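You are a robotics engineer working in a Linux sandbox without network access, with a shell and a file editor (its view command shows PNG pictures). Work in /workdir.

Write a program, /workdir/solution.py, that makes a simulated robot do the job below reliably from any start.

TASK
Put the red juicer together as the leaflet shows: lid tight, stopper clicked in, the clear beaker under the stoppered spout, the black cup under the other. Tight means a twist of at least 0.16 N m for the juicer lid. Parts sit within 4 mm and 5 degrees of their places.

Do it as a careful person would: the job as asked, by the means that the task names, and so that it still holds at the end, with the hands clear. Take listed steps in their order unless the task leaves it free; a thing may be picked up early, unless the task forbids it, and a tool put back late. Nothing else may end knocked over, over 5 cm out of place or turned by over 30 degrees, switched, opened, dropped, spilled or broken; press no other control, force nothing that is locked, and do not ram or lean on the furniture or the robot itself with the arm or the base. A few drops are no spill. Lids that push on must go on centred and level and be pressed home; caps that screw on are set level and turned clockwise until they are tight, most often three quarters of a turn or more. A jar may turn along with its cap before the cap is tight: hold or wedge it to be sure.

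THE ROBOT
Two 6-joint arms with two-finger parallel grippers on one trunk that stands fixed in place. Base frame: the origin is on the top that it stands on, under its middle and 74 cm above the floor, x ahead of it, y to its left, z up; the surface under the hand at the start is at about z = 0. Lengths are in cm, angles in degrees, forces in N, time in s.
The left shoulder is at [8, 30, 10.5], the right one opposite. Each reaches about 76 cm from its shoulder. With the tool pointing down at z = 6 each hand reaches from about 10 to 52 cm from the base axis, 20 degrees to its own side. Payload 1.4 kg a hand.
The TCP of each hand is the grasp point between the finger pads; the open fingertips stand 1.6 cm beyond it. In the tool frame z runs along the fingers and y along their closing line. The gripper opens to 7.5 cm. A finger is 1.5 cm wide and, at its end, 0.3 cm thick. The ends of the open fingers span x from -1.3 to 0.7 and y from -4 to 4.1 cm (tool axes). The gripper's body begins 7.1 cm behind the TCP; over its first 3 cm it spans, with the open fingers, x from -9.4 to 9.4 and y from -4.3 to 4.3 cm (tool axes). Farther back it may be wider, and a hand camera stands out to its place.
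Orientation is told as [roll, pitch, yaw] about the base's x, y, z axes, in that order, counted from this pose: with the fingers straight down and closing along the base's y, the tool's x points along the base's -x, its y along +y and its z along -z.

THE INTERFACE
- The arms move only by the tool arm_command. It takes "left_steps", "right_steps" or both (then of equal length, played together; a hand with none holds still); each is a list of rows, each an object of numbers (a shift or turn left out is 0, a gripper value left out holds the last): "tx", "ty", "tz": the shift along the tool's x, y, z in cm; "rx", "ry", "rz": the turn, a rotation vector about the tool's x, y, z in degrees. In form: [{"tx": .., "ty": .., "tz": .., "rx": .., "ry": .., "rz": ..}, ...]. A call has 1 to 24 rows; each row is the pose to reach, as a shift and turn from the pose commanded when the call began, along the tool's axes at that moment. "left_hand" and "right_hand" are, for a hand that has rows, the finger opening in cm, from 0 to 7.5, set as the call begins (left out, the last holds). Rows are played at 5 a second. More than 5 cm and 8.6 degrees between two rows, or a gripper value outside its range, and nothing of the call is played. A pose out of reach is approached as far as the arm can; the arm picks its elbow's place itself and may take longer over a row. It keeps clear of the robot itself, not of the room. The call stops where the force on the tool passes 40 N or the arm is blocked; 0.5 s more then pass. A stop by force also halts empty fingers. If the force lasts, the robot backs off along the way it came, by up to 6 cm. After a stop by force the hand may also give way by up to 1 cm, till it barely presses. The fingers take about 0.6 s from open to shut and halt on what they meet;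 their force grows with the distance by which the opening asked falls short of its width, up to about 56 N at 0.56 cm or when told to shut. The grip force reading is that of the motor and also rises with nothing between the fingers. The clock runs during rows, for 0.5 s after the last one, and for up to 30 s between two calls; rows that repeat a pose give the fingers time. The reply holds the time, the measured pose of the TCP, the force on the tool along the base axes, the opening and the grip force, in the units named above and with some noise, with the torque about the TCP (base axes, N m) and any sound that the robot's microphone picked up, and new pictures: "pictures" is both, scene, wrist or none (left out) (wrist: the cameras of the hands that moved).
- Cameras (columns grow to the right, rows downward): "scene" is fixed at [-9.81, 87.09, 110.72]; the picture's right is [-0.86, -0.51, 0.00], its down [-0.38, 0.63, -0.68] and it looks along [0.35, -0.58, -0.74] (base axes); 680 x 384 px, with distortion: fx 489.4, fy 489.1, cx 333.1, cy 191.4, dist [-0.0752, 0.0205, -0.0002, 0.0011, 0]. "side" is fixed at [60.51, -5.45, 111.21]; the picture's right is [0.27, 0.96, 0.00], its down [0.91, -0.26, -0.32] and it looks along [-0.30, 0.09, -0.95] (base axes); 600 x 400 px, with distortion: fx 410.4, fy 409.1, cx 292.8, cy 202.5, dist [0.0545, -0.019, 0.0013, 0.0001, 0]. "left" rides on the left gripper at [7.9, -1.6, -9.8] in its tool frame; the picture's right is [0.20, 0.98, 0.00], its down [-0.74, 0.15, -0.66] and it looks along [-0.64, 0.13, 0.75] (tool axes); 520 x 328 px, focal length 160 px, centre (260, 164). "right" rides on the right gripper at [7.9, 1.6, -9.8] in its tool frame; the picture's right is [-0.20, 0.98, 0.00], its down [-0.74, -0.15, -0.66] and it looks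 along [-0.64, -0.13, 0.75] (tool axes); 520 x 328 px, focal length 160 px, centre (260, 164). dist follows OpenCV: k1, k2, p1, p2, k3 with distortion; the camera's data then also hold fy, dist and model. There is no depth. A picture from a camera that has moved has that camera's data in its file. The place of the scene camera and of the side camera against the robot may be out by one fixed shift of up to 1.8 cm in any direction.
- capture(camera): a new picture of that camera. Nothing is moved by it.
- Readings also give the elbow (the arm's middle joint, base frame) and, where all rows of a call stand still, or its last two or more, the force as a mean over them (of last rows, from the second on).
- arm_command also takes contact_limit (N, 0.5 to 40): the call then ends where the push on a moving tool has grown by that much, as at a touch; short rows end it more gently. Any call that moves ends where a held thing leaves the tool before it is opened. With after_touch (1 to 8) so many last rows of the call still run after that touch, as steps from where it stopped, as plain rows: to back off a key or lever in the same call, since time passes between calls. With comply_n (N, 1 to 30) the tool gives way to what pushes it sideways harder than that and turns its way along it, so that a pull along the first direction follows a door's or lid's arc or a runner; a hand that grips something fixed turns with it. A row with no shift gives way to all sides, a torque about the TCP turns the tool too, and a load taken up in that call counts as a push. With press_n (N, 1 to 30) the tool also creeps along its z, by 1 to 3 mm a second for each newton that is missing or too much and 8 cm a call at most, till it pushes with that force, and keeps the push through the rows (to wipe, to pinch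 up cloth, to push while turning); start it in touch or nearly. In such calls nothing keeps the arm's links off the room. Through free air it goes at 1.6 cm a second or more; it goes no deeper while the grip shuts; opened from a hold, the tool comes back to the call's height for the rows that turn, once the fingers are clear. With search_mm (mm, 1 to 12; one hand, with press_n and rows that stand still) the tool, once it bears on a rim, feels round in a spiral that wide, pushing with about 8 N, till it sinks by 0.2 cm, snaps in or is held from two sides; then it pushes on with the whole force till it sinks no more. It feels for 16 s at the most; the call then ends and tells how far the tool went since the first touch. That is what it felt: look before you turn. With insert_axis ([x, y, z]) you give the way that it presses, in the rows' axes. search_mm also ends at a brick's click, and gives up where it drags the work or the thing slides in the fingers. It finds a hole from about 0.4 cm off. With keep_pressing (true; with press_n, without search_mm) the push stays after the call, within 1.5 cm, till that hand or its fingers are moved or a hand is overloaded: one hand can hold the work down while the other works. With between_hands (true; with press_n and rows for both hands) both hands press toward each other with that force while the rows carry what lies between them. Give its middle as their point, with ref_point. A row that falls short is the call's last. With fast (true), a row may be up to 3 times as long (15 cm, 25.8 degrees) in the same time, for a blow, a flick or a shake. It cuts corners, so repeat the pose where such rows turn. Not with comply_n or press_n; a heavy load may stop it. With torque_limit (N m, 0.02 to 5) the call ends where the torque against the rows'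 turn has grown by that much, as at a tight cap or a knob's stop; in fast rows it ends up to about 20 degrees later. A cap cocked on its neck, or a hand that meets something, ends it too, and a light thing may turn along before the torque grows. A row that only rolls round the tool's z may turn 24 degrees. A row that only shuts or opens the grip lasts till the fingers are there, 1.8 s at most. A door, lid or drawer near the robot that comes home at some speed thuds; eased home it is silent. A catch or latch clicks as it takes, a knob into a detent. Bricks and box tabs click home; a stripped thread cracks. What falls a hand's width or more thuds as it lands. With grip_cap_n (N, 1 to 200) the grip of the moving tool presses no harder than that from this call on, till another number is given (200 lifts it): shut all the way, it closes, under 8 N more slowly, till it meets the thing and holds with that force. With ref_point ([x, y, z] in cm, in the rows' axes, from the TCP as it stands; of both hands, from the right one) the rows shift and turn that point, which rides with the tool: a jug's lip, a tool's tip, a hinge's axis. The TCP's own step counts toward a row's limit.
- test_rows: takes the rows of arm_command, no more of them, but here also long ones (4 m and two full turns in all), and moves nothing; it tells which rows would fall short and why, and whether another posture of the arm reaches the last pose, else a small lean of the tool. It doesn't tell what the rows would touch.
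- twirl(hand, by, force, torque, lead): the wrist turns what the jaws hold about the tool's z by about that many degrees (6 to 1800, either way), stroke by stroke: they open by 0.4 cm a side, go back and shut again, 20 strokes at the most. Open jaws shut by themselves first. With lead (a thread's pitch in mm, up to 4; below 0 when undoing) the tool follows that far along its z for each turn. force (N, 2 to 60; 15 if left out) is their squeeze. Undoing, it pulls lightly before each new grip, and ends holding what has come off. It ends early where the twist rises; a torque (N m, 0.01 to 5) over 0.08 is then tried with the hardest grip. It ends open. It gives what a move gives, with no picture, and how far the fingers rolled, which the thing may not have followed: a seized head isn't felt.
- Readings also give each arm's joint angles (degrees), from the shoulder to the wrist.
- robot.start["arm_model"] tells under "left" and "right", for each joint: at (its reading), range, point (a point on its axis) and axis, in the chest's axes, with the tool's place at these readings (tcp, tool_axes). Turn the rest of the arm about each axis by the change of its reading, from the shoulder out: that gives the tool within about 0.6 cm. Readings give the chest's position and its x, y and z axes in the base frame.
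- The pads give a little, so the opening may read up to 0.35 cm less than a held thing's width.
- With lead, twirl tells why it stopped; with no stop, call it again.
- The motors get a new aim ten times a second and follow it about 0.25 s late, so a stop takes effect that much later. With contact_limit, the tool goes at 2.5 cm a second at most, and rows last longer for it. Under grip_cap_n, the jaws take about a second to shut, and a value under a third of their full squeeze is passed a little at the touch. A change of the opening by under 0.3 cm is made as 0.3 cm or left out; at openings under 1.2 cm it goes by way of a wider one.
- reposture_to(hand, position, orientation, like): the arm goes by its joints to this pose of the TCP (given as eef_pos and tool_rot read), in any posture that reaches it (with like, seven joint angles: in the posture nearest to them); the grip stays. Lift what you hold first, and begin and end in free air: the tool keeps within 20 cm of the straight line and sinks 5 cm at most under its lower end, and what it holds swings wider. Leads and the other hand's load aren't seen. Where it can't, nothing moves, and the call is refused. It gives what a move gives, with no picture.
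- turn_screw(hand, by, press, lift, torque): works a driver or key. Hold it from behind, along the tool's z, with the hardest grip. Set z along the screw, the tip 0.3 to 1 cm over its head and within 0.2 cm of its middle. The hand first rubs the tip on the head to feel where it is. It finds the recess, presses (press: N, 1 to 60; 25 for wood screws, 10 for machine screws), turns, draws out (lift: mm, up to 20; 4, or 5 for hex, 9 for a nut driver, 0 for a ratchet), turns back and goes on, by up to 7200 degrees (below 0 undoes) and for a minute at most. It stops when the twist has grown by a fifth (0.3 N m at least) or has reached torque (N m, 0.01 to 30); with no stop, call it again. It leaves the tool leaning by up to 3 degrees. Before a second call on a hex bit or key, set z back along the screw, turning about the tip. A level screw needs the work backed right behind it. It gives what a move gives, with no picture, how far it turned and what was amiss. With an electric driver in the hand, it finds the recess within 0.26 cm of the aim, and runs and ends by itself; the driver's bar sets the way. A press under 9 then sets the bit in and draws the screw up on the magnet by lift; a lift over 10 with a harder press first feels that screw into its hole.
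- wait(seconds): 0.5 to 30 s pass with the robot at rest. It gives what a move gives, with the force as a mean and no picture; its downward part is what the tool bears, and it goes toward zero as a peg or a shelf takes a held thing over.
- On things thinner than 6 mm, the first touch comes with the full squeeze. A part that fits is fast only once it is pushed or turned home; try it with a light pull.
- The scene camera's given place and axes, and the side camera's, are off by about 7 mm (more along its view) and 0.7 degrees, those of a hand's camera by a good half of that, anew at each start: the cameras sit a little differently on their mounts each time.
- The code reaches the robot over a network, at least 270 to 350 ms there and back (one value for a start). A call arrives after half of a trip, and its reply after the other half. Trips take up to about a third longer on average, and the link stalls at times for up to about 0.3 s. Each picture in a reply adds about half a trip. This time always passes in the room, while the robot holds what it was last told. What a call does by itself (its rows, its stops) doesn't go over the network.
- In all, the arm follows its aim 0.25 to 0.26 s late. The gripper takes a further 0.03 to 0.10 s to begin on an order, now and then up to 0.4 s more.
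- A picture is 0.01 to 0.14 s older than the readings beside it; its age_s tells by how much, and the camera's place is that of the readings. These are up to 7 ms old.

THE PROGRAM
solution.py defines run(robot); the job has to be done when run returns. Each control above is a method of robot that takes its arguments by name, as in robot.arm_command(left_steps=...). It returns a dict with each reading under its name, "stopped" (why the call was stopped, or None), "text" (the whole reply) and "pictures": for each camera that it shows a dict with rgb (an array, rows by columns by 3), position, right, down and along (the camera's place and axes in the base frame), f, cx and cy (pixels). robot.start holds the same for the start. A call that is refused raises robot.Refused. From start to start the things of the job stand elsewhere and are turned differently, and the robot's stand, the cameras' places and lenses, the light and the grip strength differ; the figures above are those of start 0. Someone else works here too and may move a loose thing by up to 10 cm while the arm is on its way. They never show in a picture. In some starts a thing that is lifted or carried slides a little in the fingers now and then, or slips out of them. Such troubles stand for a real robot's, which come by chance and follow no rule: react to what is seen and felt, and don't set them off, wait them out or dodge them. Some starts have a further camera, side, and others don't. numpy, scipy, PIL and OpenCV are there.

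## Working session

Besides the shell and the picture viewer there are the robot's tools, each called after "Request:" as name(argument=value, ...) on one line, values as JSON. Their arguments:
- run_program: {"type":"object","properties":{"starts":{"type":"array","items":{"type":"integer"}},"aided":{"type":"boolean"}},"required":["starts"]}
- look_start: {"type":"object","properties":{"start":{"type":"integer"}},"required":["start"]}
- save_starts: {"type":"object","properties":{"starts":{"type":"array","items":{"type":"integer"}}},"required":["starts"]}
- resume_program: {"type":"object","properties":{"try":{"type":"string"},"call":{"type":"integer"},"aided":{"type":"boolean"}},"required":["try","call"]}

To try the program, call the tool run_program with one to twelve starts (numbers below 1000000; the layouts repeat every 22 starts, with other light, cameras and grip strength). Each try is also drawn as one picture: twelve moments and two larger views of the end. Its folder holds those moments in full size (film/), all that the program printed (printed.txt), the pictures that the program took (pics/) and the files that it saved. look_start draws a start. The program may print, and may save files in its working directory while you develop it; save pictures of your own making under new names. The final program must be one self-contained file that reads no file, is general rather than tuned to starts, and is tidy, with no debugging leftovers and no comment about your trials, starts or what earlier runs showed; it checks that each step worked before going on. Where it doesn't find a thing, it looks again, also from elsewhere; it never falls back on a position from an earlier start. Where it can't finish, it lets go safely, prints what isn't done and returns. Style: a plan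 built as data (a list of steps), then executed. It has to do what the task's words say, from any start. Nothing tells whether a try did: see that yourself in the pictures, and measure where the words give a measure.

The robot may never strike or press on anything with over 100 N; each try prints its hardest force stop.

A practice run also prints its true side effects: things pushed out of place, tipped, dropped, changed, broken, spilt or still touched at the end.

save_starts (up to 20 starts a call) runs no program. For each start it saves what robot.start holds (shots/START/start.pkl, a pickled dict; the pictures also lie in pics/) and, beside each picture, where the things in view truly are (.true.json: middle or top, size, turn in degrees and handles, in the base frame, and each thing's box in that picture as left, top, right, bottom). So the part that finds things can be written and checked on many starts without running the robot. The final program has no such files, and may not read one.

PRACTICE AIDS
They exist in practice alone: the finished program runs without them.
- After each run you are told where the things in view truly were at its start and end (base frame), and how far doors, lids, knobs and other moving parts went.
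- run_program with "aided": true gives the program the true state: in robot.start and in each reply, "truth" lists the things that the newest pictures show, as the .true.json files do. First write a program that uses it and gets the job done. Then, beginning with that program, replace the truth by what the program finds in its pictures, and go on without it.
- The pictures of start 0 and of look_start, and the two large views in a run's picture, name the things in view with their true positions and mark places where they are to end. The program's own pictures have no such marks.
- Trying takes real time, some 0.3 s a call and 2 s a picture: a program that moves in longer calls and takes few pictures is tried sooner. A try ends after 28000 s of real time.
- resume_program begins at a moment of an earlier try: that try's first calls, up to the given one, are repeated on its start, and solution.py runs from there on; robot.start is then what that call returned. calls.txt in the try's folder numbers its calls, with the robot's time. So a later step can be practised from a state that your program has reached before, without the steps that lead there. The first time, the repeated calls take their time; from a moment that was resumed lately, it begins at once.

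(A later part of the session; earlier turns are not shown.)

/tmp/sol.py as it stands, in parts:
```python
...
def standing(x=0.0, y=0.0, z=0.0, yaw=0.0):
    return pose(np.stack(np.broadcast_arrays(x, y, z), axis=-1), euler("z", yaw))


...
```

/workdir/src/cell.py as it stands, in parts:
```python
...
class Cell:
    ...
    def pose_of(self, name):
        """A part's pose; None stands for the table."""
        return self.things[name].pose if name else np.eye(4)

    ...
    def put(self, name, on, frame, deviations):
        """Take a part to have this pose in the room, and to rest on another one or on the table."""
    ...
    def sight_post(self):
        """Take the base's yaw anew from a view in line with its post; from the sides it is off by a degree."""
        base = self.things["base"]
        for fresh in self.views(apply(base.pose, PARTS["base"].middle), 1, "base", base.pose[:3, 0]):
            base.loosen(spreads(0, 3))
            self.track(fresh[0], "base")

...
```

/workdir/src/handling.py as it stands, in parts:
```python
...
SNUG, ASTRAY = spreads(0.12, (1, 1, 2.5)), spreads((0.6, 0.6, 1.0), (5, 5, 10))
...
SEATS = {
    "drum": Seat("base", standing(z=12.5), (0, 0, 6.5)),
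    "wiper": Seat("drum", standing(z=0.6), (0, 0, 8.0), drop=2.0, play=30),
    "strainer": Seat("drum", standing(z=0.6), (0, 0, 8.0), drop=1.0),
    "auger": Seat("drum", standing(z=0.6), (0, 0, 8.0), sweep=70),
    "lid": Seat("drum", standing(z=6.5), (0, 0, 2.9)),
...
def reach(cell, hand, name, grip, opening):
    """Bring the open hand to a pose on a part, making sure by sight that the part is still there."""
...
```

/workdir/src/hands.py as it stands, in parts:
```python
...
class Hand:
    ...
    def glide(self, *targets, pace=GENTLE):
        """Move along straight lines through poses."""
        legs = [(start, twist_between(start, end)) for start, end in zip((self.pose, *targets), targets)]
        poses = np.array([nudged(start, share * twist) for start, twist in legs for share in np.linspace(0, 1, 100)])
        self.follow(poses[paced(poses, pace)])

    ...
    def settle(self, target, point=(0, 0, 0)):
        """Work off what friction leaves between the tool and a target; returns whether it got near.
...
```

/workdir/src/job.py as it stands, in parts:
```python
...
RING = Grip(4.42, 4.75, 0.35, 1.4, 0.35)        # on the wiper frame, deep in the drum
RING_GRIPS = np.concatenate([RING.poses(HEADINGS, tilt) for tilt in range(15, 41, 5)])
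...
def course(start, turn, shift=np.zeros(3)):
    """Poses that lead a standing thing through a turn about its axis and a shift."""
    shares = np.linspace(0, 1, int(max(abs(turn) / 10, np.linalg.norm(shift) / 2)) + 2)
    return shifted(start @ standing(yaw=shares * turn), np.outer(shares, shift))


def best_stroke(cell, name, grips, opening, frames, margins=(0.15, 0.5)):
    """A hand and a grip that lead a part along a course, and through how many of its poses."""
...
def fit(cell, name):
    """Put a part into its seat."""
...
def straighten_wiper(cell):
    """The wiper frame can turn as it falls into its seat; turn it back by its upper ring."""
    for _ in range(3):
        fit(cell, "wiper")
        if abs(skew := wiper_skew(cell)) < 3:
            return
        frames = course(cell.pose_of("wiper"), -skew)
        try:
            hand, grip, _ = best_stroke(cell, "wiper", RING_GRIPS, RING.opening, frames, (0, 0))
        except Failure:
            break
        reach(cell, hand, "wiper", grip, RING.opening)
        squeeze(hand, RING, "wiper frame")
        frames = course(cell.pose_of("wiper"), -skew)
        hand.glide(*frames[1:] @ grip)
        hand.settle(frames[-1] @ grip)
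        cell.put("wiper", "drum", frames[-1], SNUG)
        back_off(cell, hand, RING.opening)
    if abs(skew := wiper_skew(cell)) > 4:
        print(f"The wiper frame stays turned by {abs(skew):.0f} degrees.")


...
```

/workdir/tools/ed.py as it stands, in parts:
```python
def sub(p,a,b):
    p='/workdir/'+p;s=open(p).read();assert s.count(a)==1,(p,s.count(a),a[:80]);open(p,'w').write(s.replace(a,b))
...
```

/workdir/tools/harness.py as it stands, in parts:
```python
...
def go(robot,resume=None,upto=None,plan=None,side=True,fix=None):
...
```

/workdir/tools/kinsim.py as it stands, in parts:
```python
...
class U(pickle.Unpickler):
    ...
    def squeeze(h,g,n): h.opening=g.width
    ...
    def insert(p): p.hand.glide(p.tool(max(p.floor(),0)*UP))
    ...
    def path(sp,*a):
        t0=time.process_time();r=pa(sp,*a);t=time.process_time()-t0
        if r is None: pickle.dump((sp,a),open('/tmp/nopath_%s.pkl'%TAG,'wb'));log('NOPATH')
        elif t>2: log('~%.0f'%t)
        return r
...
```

```bash
cd /workdir && cat > solution.py <<'EOF'
import sys; sys.path.insert(0,'/workdir/tools')
from harness import *
def skewed(cell,name):
    off=[7,-7,5,-9,4,-5][int(abs(cell.robot.start['left_eef_pos'][0])*100)%6];print('  forced',off)
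    SEATS['wiper'].local=standing(z=.6,yaw=off)
    try: fit(cell,name)
    finally: SEATS['wiper'].local=standing(z=.6)
def run(robot):
    plan=list(job.PLAN);plan[3]=(plan[3][0],skewed,'wiper');go(robot,plan=plan)
EOF
```

```text
(no output)
```

Request:
run_program(starts=[118,119,121,124,126,128,130,131], aided=true)

```text
start 118: the program ran to its end; ended at 1213 s after 635 calls; force stops 0; side effects: none; picture: runs/034_start118/film.png
truly, at the start (base frame, cm): juicer base middle [43.7, -6.1, 9.0], turned -95.0 degrees; juicer drum middle [42.5, 20.5, 3.8], turned -82.0 degrees; wiper frame middle [23.7, 28.0, 2.5], turned 114.0 degrees; juicer strainer middle [15.9, -6.3, 3.2], turned -140.0 degrees; auger middle [28.7, -4.9, 3.7], turned -14.0 degrees; hopper middle [23.2, -39.1, 2.6], turned 72.0 degrees; pusher middle [42.2, -19.3, 4.5], turned -129.0 degrees; juice beaker middle [24.7, 6.4, 5.3], turned -107.0 degrees; pulp cup middle [27.2, -17.2, 5.3], turned -90.0 degrees; juicer lid middle [55.6, -36.5, 3.8], turned -175.0 degrees; spout stopper middle [36.7, -27.0, 1.3], turned 33.0 degrees; leaflet middle [61.9, 24.0, 13.3], turned -90.0 degrees; beet shot bottle middle [37.0, -56.5, 4.1], turned -121.0 degrees; berry shot bottle middle [45.5, -57.0, 4.1], turned -80.0 degrees; carrot shot bottle middle [28.5, -56.0, 4.1], turned -84.0 degrees; pineapple ring middle [33.6, 62.9, 1.7], turned 111.0 degrees
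truly, at the end (base frame, cm): juicer base middle [43.7, -6.1, 9.0], turned -95.0 degrees; juicer drum middle [43.3, -5.9, 16.3], turned -94.0 degrees; wiper frame middle [42.3, -6.0, 15.6], turned 84.0 degrees; juicer strainer middle [42.3, -6.0, 16.3], turned 141.0 degrees; auger middle [42.3, -6.0, 16.8], turned -31.0 degrees; hopper middle [42.1, -6.1, 26.9], turned 79.0 degrees; pusher middle [42.2, -6.1, 25.8], turned -146.0 degrees; juice beaker middle [43.1, 4.8, 5.3], turned 150.0 degrees; pulp cup middle [41.3, -16.7, 5.3], turned -79.0 degrees; juicer lid middle [42.2, -6.0, 22.5], turned -57.0 degrees; spout stopper middle [42.8, 3.1, 16.2], turned -73.0 degrees; carrot shot bottle middle [28.5, -56.0, 4.1], turned -84.0 degrees; ginger shot bottle middle [26.0, -63.5, 4.1], turned -125.0 degrees; beet shot bottle middle [37.0, -56.5, 4.1], turned -121.0 degrees; orange slice middle [25.2, 62.9, 1.7], turned -90.0 degrees; coconut shot bottle middle [34.0, -64.0, 4.1], turned -117.0 degrees
done

start 119: the program ran to its end; ended at 876 s after 478 calls; force stops 0; side effects: none; picture: runs/034_start119/film.png
truly, at the start (base frame, cm): juicer base middle [40.7, 22.2, 9.0], turned -93.0 degrees; juicer drum middle [42.0, 46.8, 3.8], turned -93.0 degrees; wiper frame middle [13.3, 48.4, 2.5], turned 145.0 degrees; juicer strainer middle [26.6, 17.9, 3.2], turned -93.0 degrees; auger middle [15.2, 12.2, 3.7], turned -6.0 degrees; hopper middle [14.2, -4.7, 2.6], turned -49.0 degrees; pusher middle [31.0, -1.5, 4.5], turned -144.0 degrees; juice beaker middle [24.1, 31.6, 5.3], turned -83.0 degrees; pulp cup middle [24.1, -18.5, 5.3], turned -9.0 degrees; juicer lid middle [53.4, 0.3, 3.8], turned 178.0 degrees; spout stopper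 middle [26.4, 7.2, 1.3], turned -10.0 degrees; beet shot bottle middle [37.0, -36.5, 4.1], turned -121.0 degrees; berry shot bottle middle [45.5, -37.0, 4.1], turned -80.0 degrees; carrot shot bottle middle [28.5, -36.0, 4.1], turned -84.0 degrees; melon shot bottle middle [43.0, -44.2, 4.1], turned -113.0 degrees; coconut shot bottle middle [34.0, -44.0, 4.1], turned -117.0 degrees
truly, at the end (base frame, cm): juicer base middle [40.7, 22.2, 9.0], turned -93.0 degrees; juicer drum middle [40.4, 22.6, 16.3], turned -94.0 degrees; wiper frame middle [39.3, 22.5, 15.6], turned 85.0 degrees; juicer strainer middle [39.4, 22.5, 16.3], turned -147.0 degrees; auger middle [39.2, 22.3, 16.8], turned -33.0 degrees; hopper middle [39.3, 22.4, 26.9], turned 34.0 degrees; pusher middle [39.3, 22.3, 25.8], turned -68.0 degrees; juice beaker middle [39.8, 33.1, 5.3], turned -58.0 degrees; pulp cup middle [38.6, 11.7, 5.3], turned -79.0 degrees; juicer lid middle [39.3, 22.4, 22.5], turned -85.0 degrees; spout stopper middle [40.0, 31.6, 16.2], turned -65.0 degrees; kale shot bottle middle [26.0, -52.0, 4.1], turned -88.0 degrees; ginger shot bottle middle [26.0, -43.5, 4.1], turned -125.0 degrees; coconut shot bottle middle [34.0, -44.0, 4.1], turned -117.0 degrees; carrot shot bottle middle [28.5, -36.0, 4.1], turned -84.0 degrees; beet shot bottle middle [37.0, -36.5, 4.1], turned -121.0 degrees
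done

start 121: the program ran to its end; ended at 982 s after 521 calls; force stops 0; side effects: none; picture: runs/034_start121/film.png
truly, at the start (base frame, cm): juicer base middle [41.4, 34.0, 9.0], turned -90.0 degrees; juicer drum middle [35.6, 63.8, 3.8], turned 164.0 degrees; wiper frame middle [8.5, 51.9, 2.5], turned 15.0 degrees; juicer strainer middle [21.7, 28.4, 3.2], turned -166.0 degrees; auger middle [26.8, 15.8, 3.7], turned 0.0 degrees; hopper middle [34.1, -4.7, 2.6], turned 90.0 degrees; pusher middle [36.2, 46.2, 4.5], turned -62.0 degrees; juice beaker middle [27.4, 43.2, 5.3], turned 94.0 degrees; pulp cup middle [47.2, -3.0, 5.3], turned 56.0 degrees; juicer lid middle [43.2, 14.3, 3.8], turned 138.0 degrees; spout stopper middle [11.4, 17.4, 1.3], turned 178.0 degrees; melon shot bottle middle [43.0, -24.2, 4.1], turned -113.0 degrees; coconut shot bottle middle [34.0, -24.0, 4.1], turned -117.0 degrees; beet shot bottle middle [37.0, -16.5, 4.1], turned -121.0 degrees; berry shot bottle middle [45.5, -17.0, 4.1], turned -80.0 degrees; kale shot bottle middle [26.0, -32.0, 4.1], turned -88.0 degrees
truly, at the end (base frame, cm): juicer base middle [41.4, 34.0, 9.0], turned -90.0 degrees; juicer drum middle [41.2, 34.3, 16.3], turned -91.0 degrees; wiper frame middle [40.2, 34.1, 15.6], turned -91.0 degrees; juicer strainer middle [40.2, 34.2, 16.3], turned -106.0 degrees; auger middle [40.0, 34.0, 16.8], turned -35.0 degrees; hopper middle [40.0, 34.1, 26.9], turned 140.0 degrees; pusher middle [40.1, 34.1, 25.8], turned -3.0 degrees; juice beaker middle [40.2, 44.7, 5.3], turned 79.0 degrees; pulp cup middle [40.0, 23.3, 5.3], turned 131.0 degrees; juicer lid middle [40.1, 34.1, 22.5], turned -132.0 degrees; spout stopper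 middle [40.2, 43.3, 16.2], turned 167.0 degrees; kale shot bottle middle [26.0, -32.0, 4.1], turned -88.0 degrees; week rack middle [41.0, -42.0, 1.5], turned -90.0 degrees; ginger shot bottle middle [26.0, -23.5, 4.1], turned -125.0 degrees; coconut shot bottle middle [34.0, -24.0, 4.1], turned -117.0 degrees; melon shot bottle middle [43.0, -24.2, 4.1], turned -113.0 degrees
done

start 124: the program ran to its end; ended at 1351 s after 707 calls; force stops 0; side effects: none; picture: runs/034_start124/film.png
truly, at the start (base frame, cm): juicer base middle [37.4, 17.9, 9.0], turned -177.0 degrees; juicer drum middle [42.7, 50.3, 3.8], turned -88.0 degrees; wiper frame middle [16.2, 65.0, 2.5], turned 129.0 degrees; juicer strainer middle [15.6, 41.2, 3.2], turned 57.0 degrees; auger middle [18.6, 17.5, 3.7], turned 134.0 degrees; hopper middle [35.9, 0.7, 2.6], turned -109.0 degrees; pusher middle [19.7, 7.5, 4.5], turned -132.0 degrees; juice beaker middle [28.0, 42.7, 5.3], turned 23.0 degrees; pulp cup middle [26.3, -18.2, 5.3], turned -14.0 degrees; juicer lid middle [54.9, 4.2, 3.8], turned -77.0 degrees; spout stopper middle [10.8, 0.1, 1.3], turned 117.0 degrees; beet shot bottle middle [37.0, -26.5, 4.1], turned -121.0 degrees; melon shot bottle middle [43.0, -34.2, 4.1], turned -113.0 degrees; berry shot bottle middle [45.5, -27.0, 4.1], turned -80.0 degrees; coconut shot bottle middle [34.0, -34.0, 4.1], turned -117.0 degrees; carrot shot bottle middle [28.5, -26.0, 4.1], turned -84.0 degrees
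truly, at the end (base frame, cm): juicer base middle [36.2, 20.3, 9.0], turned 111.0 degrees; juicer drum middle [36.7, 20.1, 16.3], turned 111.0 degrees; wiper frame middle [37.7, 20.6, 15.6], turned 111.0 degrees; juicer strainer middle [37.7, 20.7, 16.3], turned -53.0 degrees; auger middle [37.5, 20.8, 16.8], turned 107.0 degrees; hopper middle [37.6, 20.7, 26.9], turned -126.0 degrees; pusher middle [37.7, 20.7, 25.8], turned -122.0 degrees; juice beaker middle [41.6, 10.6, 5.3], turned -24.0 degrees; pulp cup middle [33.7, 30.9, 5.3], turned 45.0 degrees; juicer lid middle [37.6, 20.8, 22.5], turned 43.0 degrees; spout stopper middle [40.9, 12.2, 16.2], turned 47.0 degrees; kale shot bottle middle [26.0, -42.0, 4.1], turned -88.0 degrees; ginger shot bottle middle [26.0, -33.5, 4.1], turned -125.0 degrees; coconut shot bottle middle [34.0, -34.0, 4.1], turned -117.0 degrees; week rack middle [41.0, -52.0, 1.5], turned -90.0 degrees; carrot shot bottle middle [28.5, -26.0, 4.1], turned -84.0 degrees
done

start 126: the program ran to its end; ended at 1143 s after 603 calls; force stops 0; side effects: none; picture: runs/034_start126/film.png
truly, at the start (base frame, cm): juicer base middle [53.6, 9.3, 9.0], turned 130.0 degrees; juicer drum middle [40.7, 34.7, 3.8], turned -79.0 degrees; wiper frame middle [13.9, 50.6, 2.5], turned -109.0 degrees; juicer strainer middle [20.1, 18.5, 3.2], turned -76.0 degrees; auger middle [35.4, 10.4, 3.7], turned -119.0 degrees; hopper middle [17.7, -10.0, 2.6], turned -12.0 degrees; pusher middle [15.5, 3.3, 4.5], turned 84.0 degrees; juice beaker middle [22.4, 36.7, 5.3], turned 66.0 degrees; pulp cup middle [45.3, -26.4, 5.3], turned 143.0 degrees; juicer lid middle [40.6, -10.3, 3.8], turned -11.0 degrees; spout stopper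 middle [25.5, -29.2, 1.3], turned 123.0 degrees; beet shot bottle middle [37.0, -36.5, 4.1], turned -121.0 degrees; berry shot bottle middle [45.5, -37.0, 4.1], turned -80.0 degrees; carrot shot bottle middle [28.5, -36.0, 4.1], turned -84.0 degrees; melon shot bottle middle [43.0, -44.2, 4.1], turned -113.0 degrees; coconut shot bottle middle [34.0, -44.0, 4.1], turned -117.0 degrees
truly, at the end (base frame, cm): juicer base middle [47.5, 4.4, 9.0], turned 104.0 degrees; juicer drum middle [48.0, 4.2, 16.3], turned 103.0 degrees; wiper frame middle [49.0, 4.5, 15.6], turned 102.0 degrees; juicer strainer middle [48.9, 4.6, 16.3], turned -121.0 degrees; auger middle [48.9, 4.8, 16.8], turned 168.0 degrees; hopper middle [48.9, 4.7, 26.9], turned 71.0 degrees; pusher middle [49.0, 4.6, 25.8], turned 166.0 degrees; juice beaker middle [51.7, -5.7, 5.3], turned -23.0 degrees; pulp cup middle [46.2, 15.3, 5.3], turned -150.0 degrees; juicer lid middle [49.0, 4.6, 22.5], turned 68.0 degrees; spout stopper middle [51.0, -4.3, 16.2], turned -114.0 degrees; kale shot bottle middle [26.0, -52.0, 4.1], turned -88.0 degrees; ginger shot bottle middle [26.0, -43.5, 4.1], turned -125.0 degrees; coconut shot bottle middle [34.0, -44.0, 4.1], turned -117.0 degrees; carrot shot bottle middle [28.5, -36.0, 4.1], turned -84.0 degrees; beet shot bottle middle [37.0, -36.5, 4.1], turned -121.0 degrees
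done

start 128: the program ran to its end; ended at 1344 s after 658 calls; force stops 0; side effects: none; picture: runs/034_start128/film.png
truly, at the start (base frame, cm): juicer base middle [44.4, -6.8, 9.0], turned 95.0 degrees; juicer drum middle [43.1, 21.9, 3.8], turned -84.0 degrees; wiper frame middle [24.5, 34.3, 2.5], turned -55.0 degrees; juicer strainer middle [32.4, -21.2, 3.2], turned -4.0 degrees; auger middle [12.7, 1.6, 3.7], turned -146.0 degrees; hopper middle [24.4, -42.2, 2.6], turned -164.0 degrees; pusher middle [16.5, -20.0, 4.5], turned -166.0 degrees; juice beaker middle [26.5, 13.0, 5.3], turned -168.0 degrees; pulp cup middle [52.7, -42.2, 5.3], turned -101.0 degrees; juicer lid middle [51.9, -23.5, 3.8], turned 89.0 degrees; spout stopper middle [35.9, -44.4, 1.3], turned 93.0 degrees; carrot shot bottle middle [28.5, -56.0, 4.1], turned -84.0 degrees; ginger shot bottle middle [26.0, -63.5, 4.1], turned -125.0 degrees; beet shot bottle middle [37.0, -56.5, 4.1], turned -121.0 degrees; coconut shot bottle middle [34.0, -64.0, 4.1], turned -117.0 degrees; leaflet middle [61.9, 24.0, 13.3], turned -90.0 degrees
truly, at the end (base frame, cm): juicer base middle [44.3, -6.7, 9.0], turned 94.0 degrees; juicer drum middle [44.7, -7.0, 16.3], turned 93.0 degrees; wiper frame middle [45.9, -6.6, 15.6], turned -88.0 degrees; juicer strainer middle [45.8, -6.6, 16.3], turned 45.0 degrees; auger middle [45.7, -6.7, 16.8], turned 153.0 degrees; hopper middle [45.8, -6.7, 26.9], turned -62.0 degrees; pusher middle [45.9, -6.8, 25.8], turned -103.0 degrees; juice beaker middle [46.3, -17.3, 5.3], turned 179.0 degrees; pulp cup middle [45.0, 4.2, 5.3], turned -113.0 degrees; juicer lid middle [45.8, -6.7, 22.5], turned 153.0 degrees; spout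 stopper middle [46.3, -15.9, 16.2], turned -116.0 degrees; carrot shot bottle middle [28.5, -56.0, 4.1], turned -84.0 degrees; beet shot bottle middle [37.0, -56.5, 4.1], turned -121.0 degrees; ginger shot bottle middle [26.0, -63.5, 4.1], turned -125.0 degrees; coconut shot bottle middle [34.0, -64.0, 4.1], turned -117.0 degrees; orange slice middle [25.2, 62.9, 1.7], turned -90.0 degrees
done

start 130: the program ran to its end; ended at 1407 s after 747 calls; force stops 0; side effects: none; picture: runs/034_start130/film.png
truly, at the start (base frame, cm): juicer base middle [40.4, 33.8, 9.0], turned -160.0 degrees; juicer drum middle [38.2, 73.5, 3.8], turned -75.0 degrees; wiper frame middle [19.6, 68.7, 2.5], turned -90.0 degrees; juicer strainer middle [20.5, 32.3, 3.2], turned -131.0 degrees; auger middle [30.8, 52.7, 3.7], turned -180.0 degrees; hopper middle [31.9, 9.7, 2.6], turned 68.0 degrees; pusher middle [7.1, 14.8, 4.5], turned 17.0 degrees; juice beaker middle [10.3, 51.2, 5.3], turned 169.0 degrees; pulp cup middle [33.1, -7.0, 5.3], turned 56.0 degrees; juicer lid middle [51.0, 13.4, 3.8], turned 4.0 degrees; spout stopper middle [11.5, 5.9, 1.3], turned 10.0 degrees; melon shot bottle middle [43.0, -24.2, 4.1], turned -113.0 degrees; coconut shot bottle middle [34.0, -24.0, 4.1], turned -117.0 degrees; beet shot bottle middle [37.0, -16.5, 4.1], turned -121.0 degrees; berry shot bottle middle [45.5, -17.0, 4.1], turned -80.0 degrees; kale shot bottle middle [26.0, -32.0, 4.1], turned -88.0 degrees
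truly, at the end (base frame, cm): juicer base middle [41.1, 35.3, 9.0], turned -72.0 degrees; juicer drum middle [40.8, 35.5, 16.3], turned -73.0 degrees; wiper frame middle [39.9, 35.1, 15.6], turned -73.0 degrees; juicer strainer middle [39.9, 35.1, 16.3], turned -83.0 degrees; auger middle [39.8, 34.9, 16.8], turned 164.0 degrees; hopper middle [39.8, 35.0, 26.9], turned 174.0 degrees; pusher middle [39.9, 35.0, 25.8], turned 175.0 degrees; juice beaker middle [36.4, 45.0, 5.3], turned 71.0 degrees; pulp cup middle [43.2, 24.7, 5.3], turned 178.0 degrees; juicer lid middle [39.8, 35.0, 22.5], turned 132.0 degrees; spout stopper middle [37.1, 43.8, 16.2], turned 118.0 degrees; kale shot bottle middle [26.0, -32.0, 4.1], turned -88.0 degrees; week rack middle [41.0, -42.0, 1.5], turned -90.0 degrees; ginger shot bottle middle [26.0, -23.5, 4.1], turned -125.0 degrees; coconut shot bottle middle [34.0, -24.0, 4.1], turned -117.0 degrees; melon shot bottle middle [43.0, -24.2, 4.1], turned -113.0 degrees
done

start 131: the program ran to its end; ended at 1181 s after 640 calls; force stops 0; side effects: none; picture: runs/034_start131/film.png
truly, at the start (base frame, cm): juicer base middle [38.1, 17.3, 9.0], turned 107.0 degrees; juicer drum middle [37.9, 60.9, 3.8], turned -5.0 degrees; wiper frame middle [11.4, 47.5, 2.5], turned -152.0 degrees; juicer strainer middle [22.1, 32.5, 3.2], turned -82.0 degrees; auger middle [15.9, 20.3, 3.7], turned 172.0 degrees; hopper middle [14.4, -14.4, 2.6], turned 27.0 degrees; pusher middle [43.7, 33.7, 4.5], turned 15.0 degrees; juice beaker middle [29.9, 43.1, 5.3], turned 163.0 degrees; pulp cup middle [19.8, 6.8, 5.3], turned 66.0 degrees; juicer lid middle [43.2, -1.6, 3.8], turned -91.0 degrees; spout stopper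 middle [30.5, 4.4, 1.3], turned -94.0 degrees; beet shot bottle middle [37.0, -26.5, 4.1], turned -121.0 degrees; melon shot bottle middle [43.0, -34.2, 4.1], turned -113.0 degrees; berry shot bottle middle [45.5, -27.0, 4.1], turned -80.0 degrees; coconut shot bottle middle [34.0, -34.0, 4.1], turned -117.0 degrees; carrot shot bottle middle [28.5, -26.0, 4.1], turned -84.0 degrees
truly, at the end (base frame, cm): juicer base middle [38.0, 17.3, 9.0], turned 107.0 degrees; juicer drum middle [38.4, 17.2, 16.3], turned 108.0 degrees; wiper frame middle [39.5, 17.8, 15.6], turned 106.0 degrees; juicer strainer middle [39.4, 17.8, 16.3], turned -62.0 degrees; auger middle [39.4, 17.7, 16.8], turned 118.0 degrees; hopper middle [39.3, 17.8, 26.9], turned 150.0 degrees; pusher middle [39.4, 17.8, 25.8], turned 7.0 degrees; juice beaker middle [42.5, 7.6, 5.3], turned 117.0 degrees; pulp cup middle [36.1, 27.9, 5.3], turned 102.0 degrees; juicer lid middle [39.3, 17.8, 22.5], turned -23.0 degrees; spout stopper middle [42.2, 9.1, 16.2], turned -96.0 degrees; kale shot bottle middle [26.0, -42.0, 4.1], turned -88.0 degrees; ginger shot bottle middle [26.0, -33.5, 4.1], turned -125.0 degrees; coconut shot bottle middle [34.0, -34.0, 4.1], turned -117.0 degrees; week rack middle [41.0, -52.0, 1.5], turned -90.0 degrees; melon shot bottle middle [43.0, -34.2, 4.1], turned -113.0 degrees
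done
```

```bash
cd /workdir; for f in runs/034_start*/dev.txt; do echo "== $(basename $(dirname $f))"; grep -E "forced|skew|Could not|STOP|measured|FINAL|END|stays" $f | cut -c1-170; done
```

```text
== 034_start118
STEP 3 skewed wiper call 55 sim137 real180 cpu30
  forced 7
  skew #91 6.8 wip true(-0.1 0.1 0.6) y6 t0 err(0.0 -0.0 0.0) y1 t0
  skew #109 -1.9 wip true(0.0 0.1 0.6) y-1 t0 err(-0.1 0.0 0.0) y-1 t0
  STOP #235 stopped in row 9 (right hand): the torque grew by the amount asked; the commanded pose is now the measured one
  STOP #362 stopped in row 2 (left hand): it sank and bears again, or is held from two sides; the commanded pose is now the measured one
  feel #362 5.0 [('stopped', 'stopped in row 2 (left hand): it sank and bears again, or is held from two sides; the commanded pose is now the measured one'), ('the left t
Could not stand the beaker under the stoppered spout: the beaker has been moved.
  measured #440 bea true(-11.1 -0.2 0.0) t0 err(-0.0 0.1 0.0) t0 est (-0.33 -0.16) baseyaw0.3
  measured #477 bea true(-11.0 -0.0 0.0) t0 err(0.0 0.0 0.0) t0 est (-0.19 0.01) baseyaw0.4
  measured #515 bea true(-10.8 0.2 0.0) t0 err(-0.0 0.0 0.0) t0 est (-0.04 0.20) baseyaw0.2
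  measured #550 bea true(-10.9 -0.0 0.0) t0 err(-0.1 0.1 0.0) t0 est (-0.19 0.08) baseyaw0.7
  measured #585 bea true(-10.8 -0.1 0.0) t0 err(-0.0 -0.0 0.0) t0 est (-0.03 -0.13) baseyaw0.3
  measured #630 cup true(10.8 -0.0 0.0) t0 err(0.0 -0.1 0.0) t0 est (0.00 -0.12) baseyaw0.7
FINAL dru0.11 wip0.12 str0.12 aug0.12 lid0.21 hop0.14 pus0.10 sto0.08 bea0.12 cup0.05
END done call 635 sim1210 real1706 cpu149 MB333
== 034_start119
STEP 3 skewed wiper call 52 sim140 real242 cpu28
  forced 5
  skew #82 4.4 wip true(-0.2 -0.0 0.6) y5 t0 err(-0.0 -0.0 0.0) y-1 t0
  skew #100 -0.1 wip true(-0.1 -0.0 0.6) y0 t0 err(-0.0 0.0 0.0) y-0 t0
  STOP #214 stopped in row 9 (left hand): the torque grew by the amount asked; the commanded pose is now the measured one
  measured #363 bea true(-10.9 -0.5 0.0) t0 err(0.1 0.1 0.0) t0 est (-0.06 -0.41) baseyaw0.6
  measured #396 bea true(-10.8 -0.0 0.0) t0 err(0.0 0.1 0.0) t0 est (-0.03 0.06) baseyaw0.5
  measured #440 cup true(10.7 -0.2 0.0) t0 err(0.1 0.1 -0.0) t0 est (-0.05 -0.16) baseyaw0.1
  measured #473 cup true(10.6 -0.1 0.0) t0 err(0.1 0.0 -0.0) t0 est (-0.13 -0.07) baseyaw0.3
FINAL dru0.17 wip0.05 str0.12 aug0.18 lid0.21 hop0.00 pus0.10 sto0.09 bea0.05 cup0.24
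END done call 478 sim874 real1246 cpu104 MB324
== 034_start121
STEP 3 skewed wiper call 89 sim211 real307 cpu44
  forced 4
  STOP #108 stopped in row 2 (left hand): it sank and bears again, or is held from two sides; the commanded pose is now the measured one
  feel #108 5.0 [('stopped', 'stopped in row 2 (left hand): it sank and bears again, or is held from two sides; the commanded pose is now the measured one'), ('the left t
  skew #117 3.4 wip true(0.1 -0.1 0.6) y3 t0 err(-0.0 0.1 -0.1) y0 t0
  skew #132 3.3 wip true(0.2 0.2 0.6) y4 t0 err(-0.1 -0.1 -0.0) y-1 t0
  skew #146 0.0 wip true(0.2 -0.0 0.6) y0 t0 err(-0.0 0.1 -0.1) y0 t0
  STOP #253 stopped in row 10 (left hand): the torque grew by the amount asked; the commanded pose is now the measured one
  STOP #287 stopped in row 2 (left hand): it sank and bears again, or is held from two sides; the commanded pose is now the measured one
  feel #287 5.0 [('stopped', 'stopped in row 2 (left hand): it sank and bears again, or is held from two sides; the commanded pose is now the measured one'), ('the left t
  STOP #367 stopped in row 2 (left hand): it sank and bears again, or is held from two sides; the commanded pose is now the measured one
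  feel #367 5.0 [('stopped', 'stopped in row 2 (left hand): it sank and bears again, or is held from two sides; the commanded pose is now the measured one'), ('the left t
  measured #432 bea true(-11.1 -0.2 0.0) t0 err(0.0 -0.1 0.0) t0 est (-0.27 -0.27) baseyaw0.5
  measured #466 bea true(-10.7 0.2 0.0) t0 err(-0.0 -0.1 0.0) t0 est (0.07 0.08) baseyaw0.2
  measured #516 cup true(10.7 0.0 0.0) t0 err(0.1 -0.0 0.0) t0 est (-0.03 0.01) baseyaw0.1
FINAL dru0.16 wip0.09 str0.15 aug0.14 lid0.20 hop0.10 pus0.00 sto0.08 bea0.25 cup0.10
END done call 521 sim979 real1431 cpu118 MB347
== 034_start124
STEP 3 skewed wiper call 69 sim177 real331 cpu41
  forced -9
Could not put the wiper frame in: the wiper has been moved.
  forced -9
  skew #113 -9.8 wip true(-0.1 0.1 0.6) y-9 t0 err(0.0 0.0 -0.0) y-1 t0
  skew #130 3.9 wip true(-0.1 0.1 0.6) y4 t0 err(-0.1 0.0 -0.0) y-0 t0
  skew #146 -0.9 wip true(-0.1 -0.0 0.6) y-1 t0 err(-0.1 0.1 0.0) y0 t0
  STOP #266 stopped in row 9 (left hand): the torque grew by the amount asked; the commanded pose is now the measured one
  STOP #366 stopped in row 2 (right hand): it sank and bears again, or is held from two sides; the commanded pose is now the measured one
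  feel #366 5.0 [('stopped', 'stopped in row 2 (right hand): it sank and bears again, or is held from two sides; the commanded pose is now the measured one'), ('the right
  measured #435 bea true(-11.0 0.4 0.0) t0 err(-0.1 -0.1 -0.0) t0 est (-0.26 0.33) baseyaw0.2
  measured #469 bea true(-10.6 -0.2 0.0) t0 err(-0.1 -0.0 0.0) t0 est (0.15 -0.23) baseyaw0.0
  measured #507 bea true(-11.1 -0.2 0.0) t0 err(-0.0 0.2 0.0) t0 est (-0.33 -0.01) baseyaw0.0
  measured #546 bea true(-11.0 -0.2 0.0) t0 err(-0.1 0.2 0.0) t0 est (-0.29 0.01) baseyaw0.2
  measured #582 bea true(-10.7 -0.4 0.0) t0 err(-0.1 -0.1 0.0) t0 est (0.05 -0.42) baseyaw-0.1
  measured #618 bea true(-10.5 0.3 0.0) t0 err(-0.0 0.1 0.0) t0 est (0.26 0.45) baseyaw-0.0
Could not stand the beaker under the stoppered spout: the beaker does not stand right.
  measured #655 bea true(-11.0 -0.1 0.0) t0 err(0.0 0.1 0.0) t0 est (-0.15 -0.03) baseyaw0.1
  measured #702 cup true(10.8 -0.0 0.0) t0 err(0.0 0.1 0.0) t0 est (0.03 0.08) baseyaw-0.4
FINAL dru0.15 wip0.12 str0.07 aug0.17 lid0.22 hop0.10 pus0.14 sto0.12 bea0.23 cup0.04
END done call 707 sim1348 real1950 cpu168 MB341
== 034_start126
STEP 3 skewed wiper call 96 sim230 real328 cpu67
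  forced 5
  skew #127 6.2 wip true(0.2 -0.0 0.6) y7 t0 err(-0.1 0.0 -0.0) y-1 t0
  skew #148 -0.3 wip true(0.2 0.2 0.6) y-1 t0 err(-0.1 -0.1 -0.1) y1 t0
  STOP #278 stopped in row 9 (left hand): the torque grew by the amount asked; the commanded pose is now the measured one
  STOP #315 stopped in row 2 (left hand): it sank and bears again, or is held from two sides; the commanded pose is now the measured one
  feel #315 5.0 [('stopped', 'stopped in row 2 (left hand): it sank and bears again, or is held from two sides; the commanded pose is now the measured one'), ('the left t
  measured #442 bea true(-10.6 0.5 0.0) t0 err(0.1 -0.0 0.0) t0 est (0.22 0.47) baseyaw-0.2
  measured #475 bea true(-10.4 0.1 0.0) t0 err(0.1 0.0 0.0) t0 est (0.43 0.15) baseyaw-0.5
  measured #511 bea true(-11.0 -0.2 0.0) t0 err(0.1 -0.0 0.0) t0 est (-0.11 -0.17) baseyaw-0.3
  measured #544 bea true(-10.8 -0.2 0.0) t0 err(0.0 0.0 0.0) t0 est (0.02 -0.19) baseyaw-0.4
  measured #598 cup true(10.9 0.1 0.0) t0 err(-0.0 -0.0 -0.0) t0 est (0.06 0.04) baseyaw-0.1
FINAL dru0.14 wip0.17 str0.13 aug0.17 lid0.21 hop0.14 pus0.00 sto0.10 bea0.20 cup0.11
END done call 603 sim1140 real1637 cpu147 MB326
== 034_start128
STEP 3 skewed wiper call 77 sim189 real273 cpu34
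  forced 7
  STOP #122 stopped in row 2 (right hand): it sank and bears again, or is held from two sides; the commanded pose is now the measured one
  feel #122 7.0 [('stopped', 'stopped in row 2 (right hand): it sank and bears again, or is held from two sides; the commanded pose is now the measured one'), ('the right
  skew #130 6.6 wip true(0.1 0.1 0.6) y7 t0 err(-0.0 -0.0 -0.0) y-0 t0
  skew #145 -4.8 wip true(0.1 -0.2 0.6) y-5 t0 err(-0.0 0.1 0.0) y0 t1
  skew #166 -1.1 wip true(-0.0 -0.1 0.6) y-1 t0 err(0.0 0.0 -0.0) y-0 t1
  STOP #208 stopped in row 6 (right hand): the held thing left the tool; the commanded pose is now the measured one
Could not put the auger in: the right hand lost the auger.
  STOP #247 stopped in row 5 (left hand): the held thing left the tool; the commanded pose is now the measured one
Could not put the auger in: the left hand lost the auger.
  STOP #315 stopped in row 2 (right hand): it sank and bears again, or is held from two sides; the commanded pose is now the measured one
  feel #315 5.0 [('stopped', 'stopped in row 2 (right hand): it sank and bears again, or is held from two sides; the commanded pose is now the measured one'), ('the right
  STOP #359 stopped in row 9 (right hand): the torque grew by the amount asked; the commanded pose is now the measured one
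Could not set the hopper on: the hopper does not go down.
  STOP #536 stopped in row 2 (right hand): it sank and bears again, or is held from two sides; the commanded pose is now the measured one
  feel #536 5.0 [('stopped', 'stopped in row 2 (right hand): it sank and bears again, or is held from two sides; the commanded pose is now the measured one'), ('the right
  measured #604 bea true(-10.7 0.2 0.0) t0 err(-0.1 -0.1 -0.0) t0 est (0.03 0.11) baseyaw-0.4
  measured #653 cup true(10.8 -0.0 0.0) t0 err(0.0 0.1 -0.0) t0 est (0.05 0.11) baseyaw-0.4
FINAL dru0.12 wip0.17 str0.12 aug0.08 lid0.20 hop0.00 pus0.14 sto0.07 bea0.19 cup0.04
END done call 658 sim1341 real2176 cpu153 MB336
== 034_start130
STEP 3 skewed wiper call 65 sim168 real258 cpu57
  forced 7
  skew #101 7.9 wip true(-0.1 -0.1 0.6) y7 t0 err(0.1 0.0 -0.1) y1 t0
  skew #115 -0.0 wip true(-0.1 0.1 0.6) y0 t0 err(0.0 -0.0 -0.0) y-0 t0
  STOP #234 stopped in row 10 (left hand): the torque grew by the amount asked; the commanded pose is now the measured one
  STOP #359 stopped in row 5 (left hand): the held thing left the tool; the commanded pose is now the measured one
Could not stand the beaker under the stoppered spout: the left hand lost the beaker.
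  measured #412 bea true(-11.2 -0.2 0.0) t0 err(0.0 0.1 0.0) t0 est (-0.33 -0.15) baseyaw0.3
  measured #444 bea true(-10.4 -0.0 0.0) t0 err(0.0 0.0 0.0) t0 est (0.45 0.00) baseyaw-0.1
  measured #475 bea true(-10.7 -0.0 0.0) t0 err(0.0 0.0 0.0) t0 est (0.15 -0.01) baseyaw0.1
  measured #529 cup true(10.6 -0.2 0.0) t0 err(0.0 -0.1 -0.0) t0 est (-0.17 -0.36) baseyaw0.4
  measured #562 cup true(10.3 -0.1 0.0) t0 err(0.1 -0.1 -0.0) t0 est (-0.42 -0.22) baseyaw0.0
  measured #601 cup true(10.6 -0.0 0.0) t0 err(0.1 -0.1 0.0) t0 est (-0.17 -0.14) baseyaw-0.0
Could not stand the cup under the other spout: the cup has been moved.
  measured #663 cup true(11.0 -0.1 0.0) t0 err(0.0 -0.1 -0.0) t0 est (0.18 -0.21) baseyaw-0.1
  measured #702 cup true(10.5 0.0 0.0) t0 err(0.1 -0.1 -0.0) t0 est (-0.23 -0.13) baseyaw0.1
  measured #742 cup true(10.7 0.2 0.0) t0 err(-0.0 -0.1 -0.0) t0 est (-0.09 0.02) baseyaw-0.0
FINAL dru0.13 wip0.16 str0.16 aug0.07 lid0.21 hop0.00 pus0.10 sto0.06 bea0.13 cup0.17
END done call 747 sim1404 real1904 cpu186 MB346
== 034_start131
STEP 3 skewed wiper call 81 sim186 real286 cpu32
  forced -9
  skew #114 -9.5 wip true(0.0 0.2 0.6) y-8 t0 err(-0.0 -0.1 -0.1) y-2 t0
  skew #130 3.1 wip true(-0.2 -0.1 0.6) y4 t0 err(0.1 0.1 0.0) y-1 t0
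  skew #147 3.4 wip true(-0.1 -0.1 0.6) y4 t0 err(0.0 -0.0 0.0) y-1 t0
  skew #165 -1.8 wip true(-0.1 -0.1 0.6) y-2 t0 err(0.0 -0.1 0.0) y0 t0
  STOP #284 stopped in row 9 (left hand): the torque grew by the amount asked; the commanded pose is now the measured one
  STOP #385 stopped in row 2 (right hand): it sank and bears again, or is held from two sides; the commanded pose is now the measured one
  feel #385 5.0 [('stopped', 'stopped in row 2 (right hand): it sank and bears again, or is held from two sides; the commanded pose is now the measured one'), ('the right
  measured #452 bea true(-10.5 -0.2 0.0) t0 err(-0.1 0.1 -0.0) t0 est (0.15 -0.06) baseyaw-0.0
  measured #486 bea true(-10.7 -0.4 0.0) t0 err(-0.2 0.1 -0.0) t0 est (-0.07 -0.34) baseyaw-0.1
  measured #518 bea true(-10.5 0.2 0.0) t0 err(-0.1 0.1 -0.0) t0 est (0.19 0.32) baseyaw-0.1
  measured #553 bea true(-10.5 -0.1 0.0) t0 err(-0.1 0.0 -0.0) t0 est (0.20 -0.01) baseyaw-0.1
  measured #586 bea true(-10.6 -0.0 0.0) t0 err(-0.2 0.2 -0.0) t0 est (0.05 0.13) baseyaw-0.1
  measured #635 cup true(10.7 0.1 0.0) t0 err(0.1 -0.1 -0.0) t0 est (-0.05 0.09) baseyaw-0.2
FINAL dru0.04 wip0.14 str0.06 aug0.07 lid0.22 hop0.00 pus0.10 sto0.12 bea0.21 cup0.18
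END done call 640 sim1178 real1678 cpu132 MB361
```

```bash
cd /workdir && tools/py - <<'EOF'
from ed import *
sub('src/job.py','''        frames = course(cell.pose_of("wiper"), -skew)
        try:
            hand, grip, _ = best_stroke(cell, "wiper", RING_GRIPS, RING.opening, frames, (0, 0))
        except Failure:
            break
        reach(cell, hand, "wiper", grip, RING.opening)
        squeeze(hand, RING, "wiper frame")
        frames = course(cell.pose_of("wiper"), -skew)
        hand.glide(*frames[1:] @ grip)
        hand.settle(frames[-1] @ grip)
        cell.put("wiper", "drum", frames[-1], SNUG)
''','''        turns = course(np.eye(4), -0.85 * skew)
        try:
            hand, grip, _ = best_stroke(cell, "wiper", RING_GRIPS, RING.opening, cell.pose_of("wiper") @ turns, (0, 0))
        except Failure:
            break
        reach(cell, hand, "wiper", grip, RING.opening)
        squeeze(hand, RING, "wiper frame")
        frames = cell.pose_of("wiper") @ turns
        hand.glide(*frames[1:] @ grip)
        hand.settle(frames[-1] @ grip)
        cell.put("wiper", "drum", frames[-1], SNUG)
''')
sub('src/cell.py','''Take the base's yaw anew from a view in line with its post; from the sides it is off by a degree.''','''Take the base's yaw anew from a view in line with its post, where it shows best.''')
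EOF
tools/py tools/build.py view/cand.py; cat src/header.txt; grep -nE '#|"""' view/cand.py | grep -v '^[0-9]*:# ---' | sed 's/^[0-9]*: *//' | sed 's/.*# /# /' | cut -c1-150 | head -120
```

```text
dups [] unused ['run'] lines 2581 long 0
"""Put the red juicer together, and stand the beaker and the cup under its spouts.

The parts are found in the pictures by their outlines, and followed in one Kalman filter that
also learns how the arms and the cameras are off.  The job itself is the list PLAN at the end.
"""
import copy
from contextlib import suppress
from dataclasses import dataclass, replace
from functools import cache, cached_property, partial, reduce
from itertools import chain as in_turn, cycle, islice, pairwise, product

import cv2
import numpy as np
from scipy import ndimage
from scipy.linalg import block_diag
from scipy.sparse.csgraph import dijkstra
from scipy.spatial import ConvexHull, cKDTree
from scipy.spatial.distance import cdist
from scipy.spatial.transform import Rotation
"""Put the red juicer together, and stand the beaker and the cup under its spouts.
"""
# Poses and solids.  Lengths are in cm; a pose is a 4 x 4 matrix.
"""The matrix of a rotation vector in radians."""
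"""Rotation matrices from turns about the named axes; the angles may be arrays."""
"""The rotation vector, in radians, of a rotation matrix or pose."""
"""A pose, or an array of them."""
"""The points carried by a pose, or by each of an array of poses."""
"""The pose shifted by twist[:3] and turned about its origin by twist[3:], in world axes."""
"""The pose shifted by twist[:3] and turned about its origin by twist[3:], in its own axes."""
"""The matrix that takes a twist from a frame's own axes and origin to its parent's."""
"""Standard deviations of a twist, from cm and degrees."""
"""Points spread over line segments, and the direction of the segment at each."""
"""One of the points for each cell of a grid."""
"""A surface of revolution about the z axis of a frame, from (radius, height) pairs.
"""
"""Distances along the rays to each crossing, one column for each possible one."""
"""Points and tangents of the rims, and of the flanks as seen from the eye."""
"""The convex hull of some points."""
"""A solid whose sections are superellipses, from (half width, height) pairs."""
# The juicer's parts.  Each has its origin on its axis, at its foot.  On the base and the
# drum the post and its fork lie along +y, the juice spout along -x, the pulp spout along +x.
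"""Red, green and blue as shares of the table's brightness, and how widely they vary."""
# in the logarithm of the brightness
# in each colour's share of the brightness
"""A pinch across a knob (radius 0) or across the wall of a rim."""
# from the fingertips back to the pinched point
# degrees by which the wall leans outward
"""The pinched point, in the tool's axes."""
"""Tool poses in the part's frame; a rim is pinched on either side of the heading."""
"""A shape to recognise and keep clear of; its look repeats every `period` degrees (0: round)."""
"""Its pose when it lies on its side, with its middle over the origin and its top toward +x."""
"""Its pose on the table's origin: lying toward a heading, or upright for None."""
"""The pose of rest on the table that is nearest to a given pose."""
"""A plate that stands along a radius, from (radius, height) pairs."""
# The arms' build.  Joint angles are in degrees, six to an arm, from the shoulder out.
# the readings list a seventh joint, which is locked
# A finger in tool axes, with y counted outward from its pad: two convex pieces, and the
# edges of it that the hand's camera sees.
"""Spheres (x, y, z, radius) that stand in for a rod."""
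"""An arm's kinematics: a turntable, three parallel hinges, a sideways hinge and a roll."""
# In the arm's upright plane a point is the complex number reach + i * height.
"""Joint angles as read, with those of the right arm counted like those of the left."""
"""The tool's pose, and the places of shoulder, elbow, forearm's end and wrist."""
"""The joints for tool poses; out of reach, the elbow comes out straight."""
"""Degrees left to the nearest joint limit or awkward posture."""
"""A point on each joint's axis, and the axis."""
"""The torque, in N m, that the hand's weight puts on each of the wrist's joints."""
# Free space, paths and the choice of grips.
# clearances are told up to here
# so far back along the fingers, and so far up
"""A step did not work out."""
"""A cost that grows as the gaps to the obstacles close."""
"""The search for a way between two postures that keeps a margin, or as much room as there is near its ends."""
"""The shortest way through a few postures above the ends, or None; legs are only tried when needed."""
"""Add to a tree of ways the one that gets as near to a posture as it can; returns whether it got there."""
"""Grow a tree of ways from each end until the two meet; returns the straightened way, or None."""
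"""What one arm has to keep clear of: the table, parts, clutter, the mast and the other arm."""
"""For each set of spheres, its narrowest gap to the clutter and to each part."""
"""For each posture, the gap to each obstacle; load is a held part's name and pose in the tool."""
"""How cramped each series of tool poses is for the arm; infinite where it cannot be played."""
"""Postures that lead in small steps from a cramped one to where there is more room."""
"""Postures that lead from start to goal along straight lines of the joints, or None."""
"""The strain of each grip on a part that moves from a pose along a straight way."""
"""Tool poses on a part, by tilt, side of the rim and heading."""
"""A cost for each grip: infinite where the open hand would meet the part itself or the table under it."""
"""The strains of the same grips once the part is turned about its axis."""
"""The turns about its own axis that leave a part as it was."""
"""Of strains by hand for taking and for leaving a part: the least sum, its hand and its grip."""
# What is known of every pose, as one Kalman filter.  The arms' readings are off by some
# degrees, so their errors are estimated along with the cameras' mounts and the parts' places.
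# scales the doubt about a thing that stands on the table
# about one that lies on its side
# and about one between the fingers, in the tool's axes
"""The joint covariance of small corrections to all its members."""
"""Keep only a share of what is known about some corrections, and add fresh doubt."""
"""Call a function that scores a guess.  Unless the score is over a bar, all that it has changed is undone."""
"""Take in that a twist with the prior covariance came out as given, with the posterior."""
"""An uncertain pose that rides on a parent: a tool, another frame, or None for the room."""
"""How the corrections move this frame, as twists about the room's origin."""
"""Allow for a small move: a held thing swings about the fingers, one on the table stays on it."""
"""Change the parent, keeping the pose and all that is known about it."""
"""A frame that stays where this one is now, and shares its doubt."""
"""The covariance of this frame's twist against an observer, or against the room."""
"""Where a tool truly is, given where its motors say that it is."""
# for each N m of load
# what the model misses; it fades with travel
"""The true joint angles, and the pose of the arm's stand against its nominal place."""
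"""The reading at which the tool truly has the target pose."""
"""The arm's chain with its foot and joint limits where they truly are."""
"""How the corrections move a frame against an observer, as twists in its own axes."""
# Pictures, and fitting the parts' outlines to the edges in them.
# pixels by which an edge shows up on its dark side
"""An undistorted picture, scaled so that the table is white, and the frame it was taken from."""
"""Take over what has been learnt about the camera's pose."""
"""By how many cm a place on the table may be off in this picture."""
"""Pixels and depths of points in the room, or in one or more frames."""
"""The rows and columns of the nearest pixels."""
"""The same picture with the parts of a scene hidden."""
"""How fast the blue rises to the right and downward; every paint is darker in it than the table."""
"""Quarter pixels to the nearest strong and faint edge, for each direction of brightening."""
"""How many pixels each expected edge lies from the nearest one of its kind and direction."""
"""The brightness at steps along the normals of expected edges, in units of their contrasts."""
"""How far along its normal each expected edge lies, and how clearly it shows (0 to 1)."""
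"""The colours that the parts of a scene (poses by name) give along rays, before white."""
"""Points on the edges that something should show, in its own frame.
"""
"""The points' pixels, and the normals there."""
"""How each pixel moves with a twist of the frame: an array of 2 x 6 matrices."""
"""By how many pixels the outline may be off."""
"""The twist, within the prior, that lays the strong edges best onto those in the picture."""
"""For each of some small shifts of the frame, how much of the outline the picture then shows.
"""
"""Refine a twist.  Returns it, its covariance, and the share of the edges that were found."""
# Searching the whole table for a part.
# likeness from which a place is worth a closer look
"""How well colours match paints, from 0 to 1."""
"""How a part's round pieces look from its +x side, in an order that lets the first few points stand for all."""
"""For each pose: how much it looks like the part, and which share of the part can be seen."""
"""Indices of points, each as far as can be from those before it."""
```

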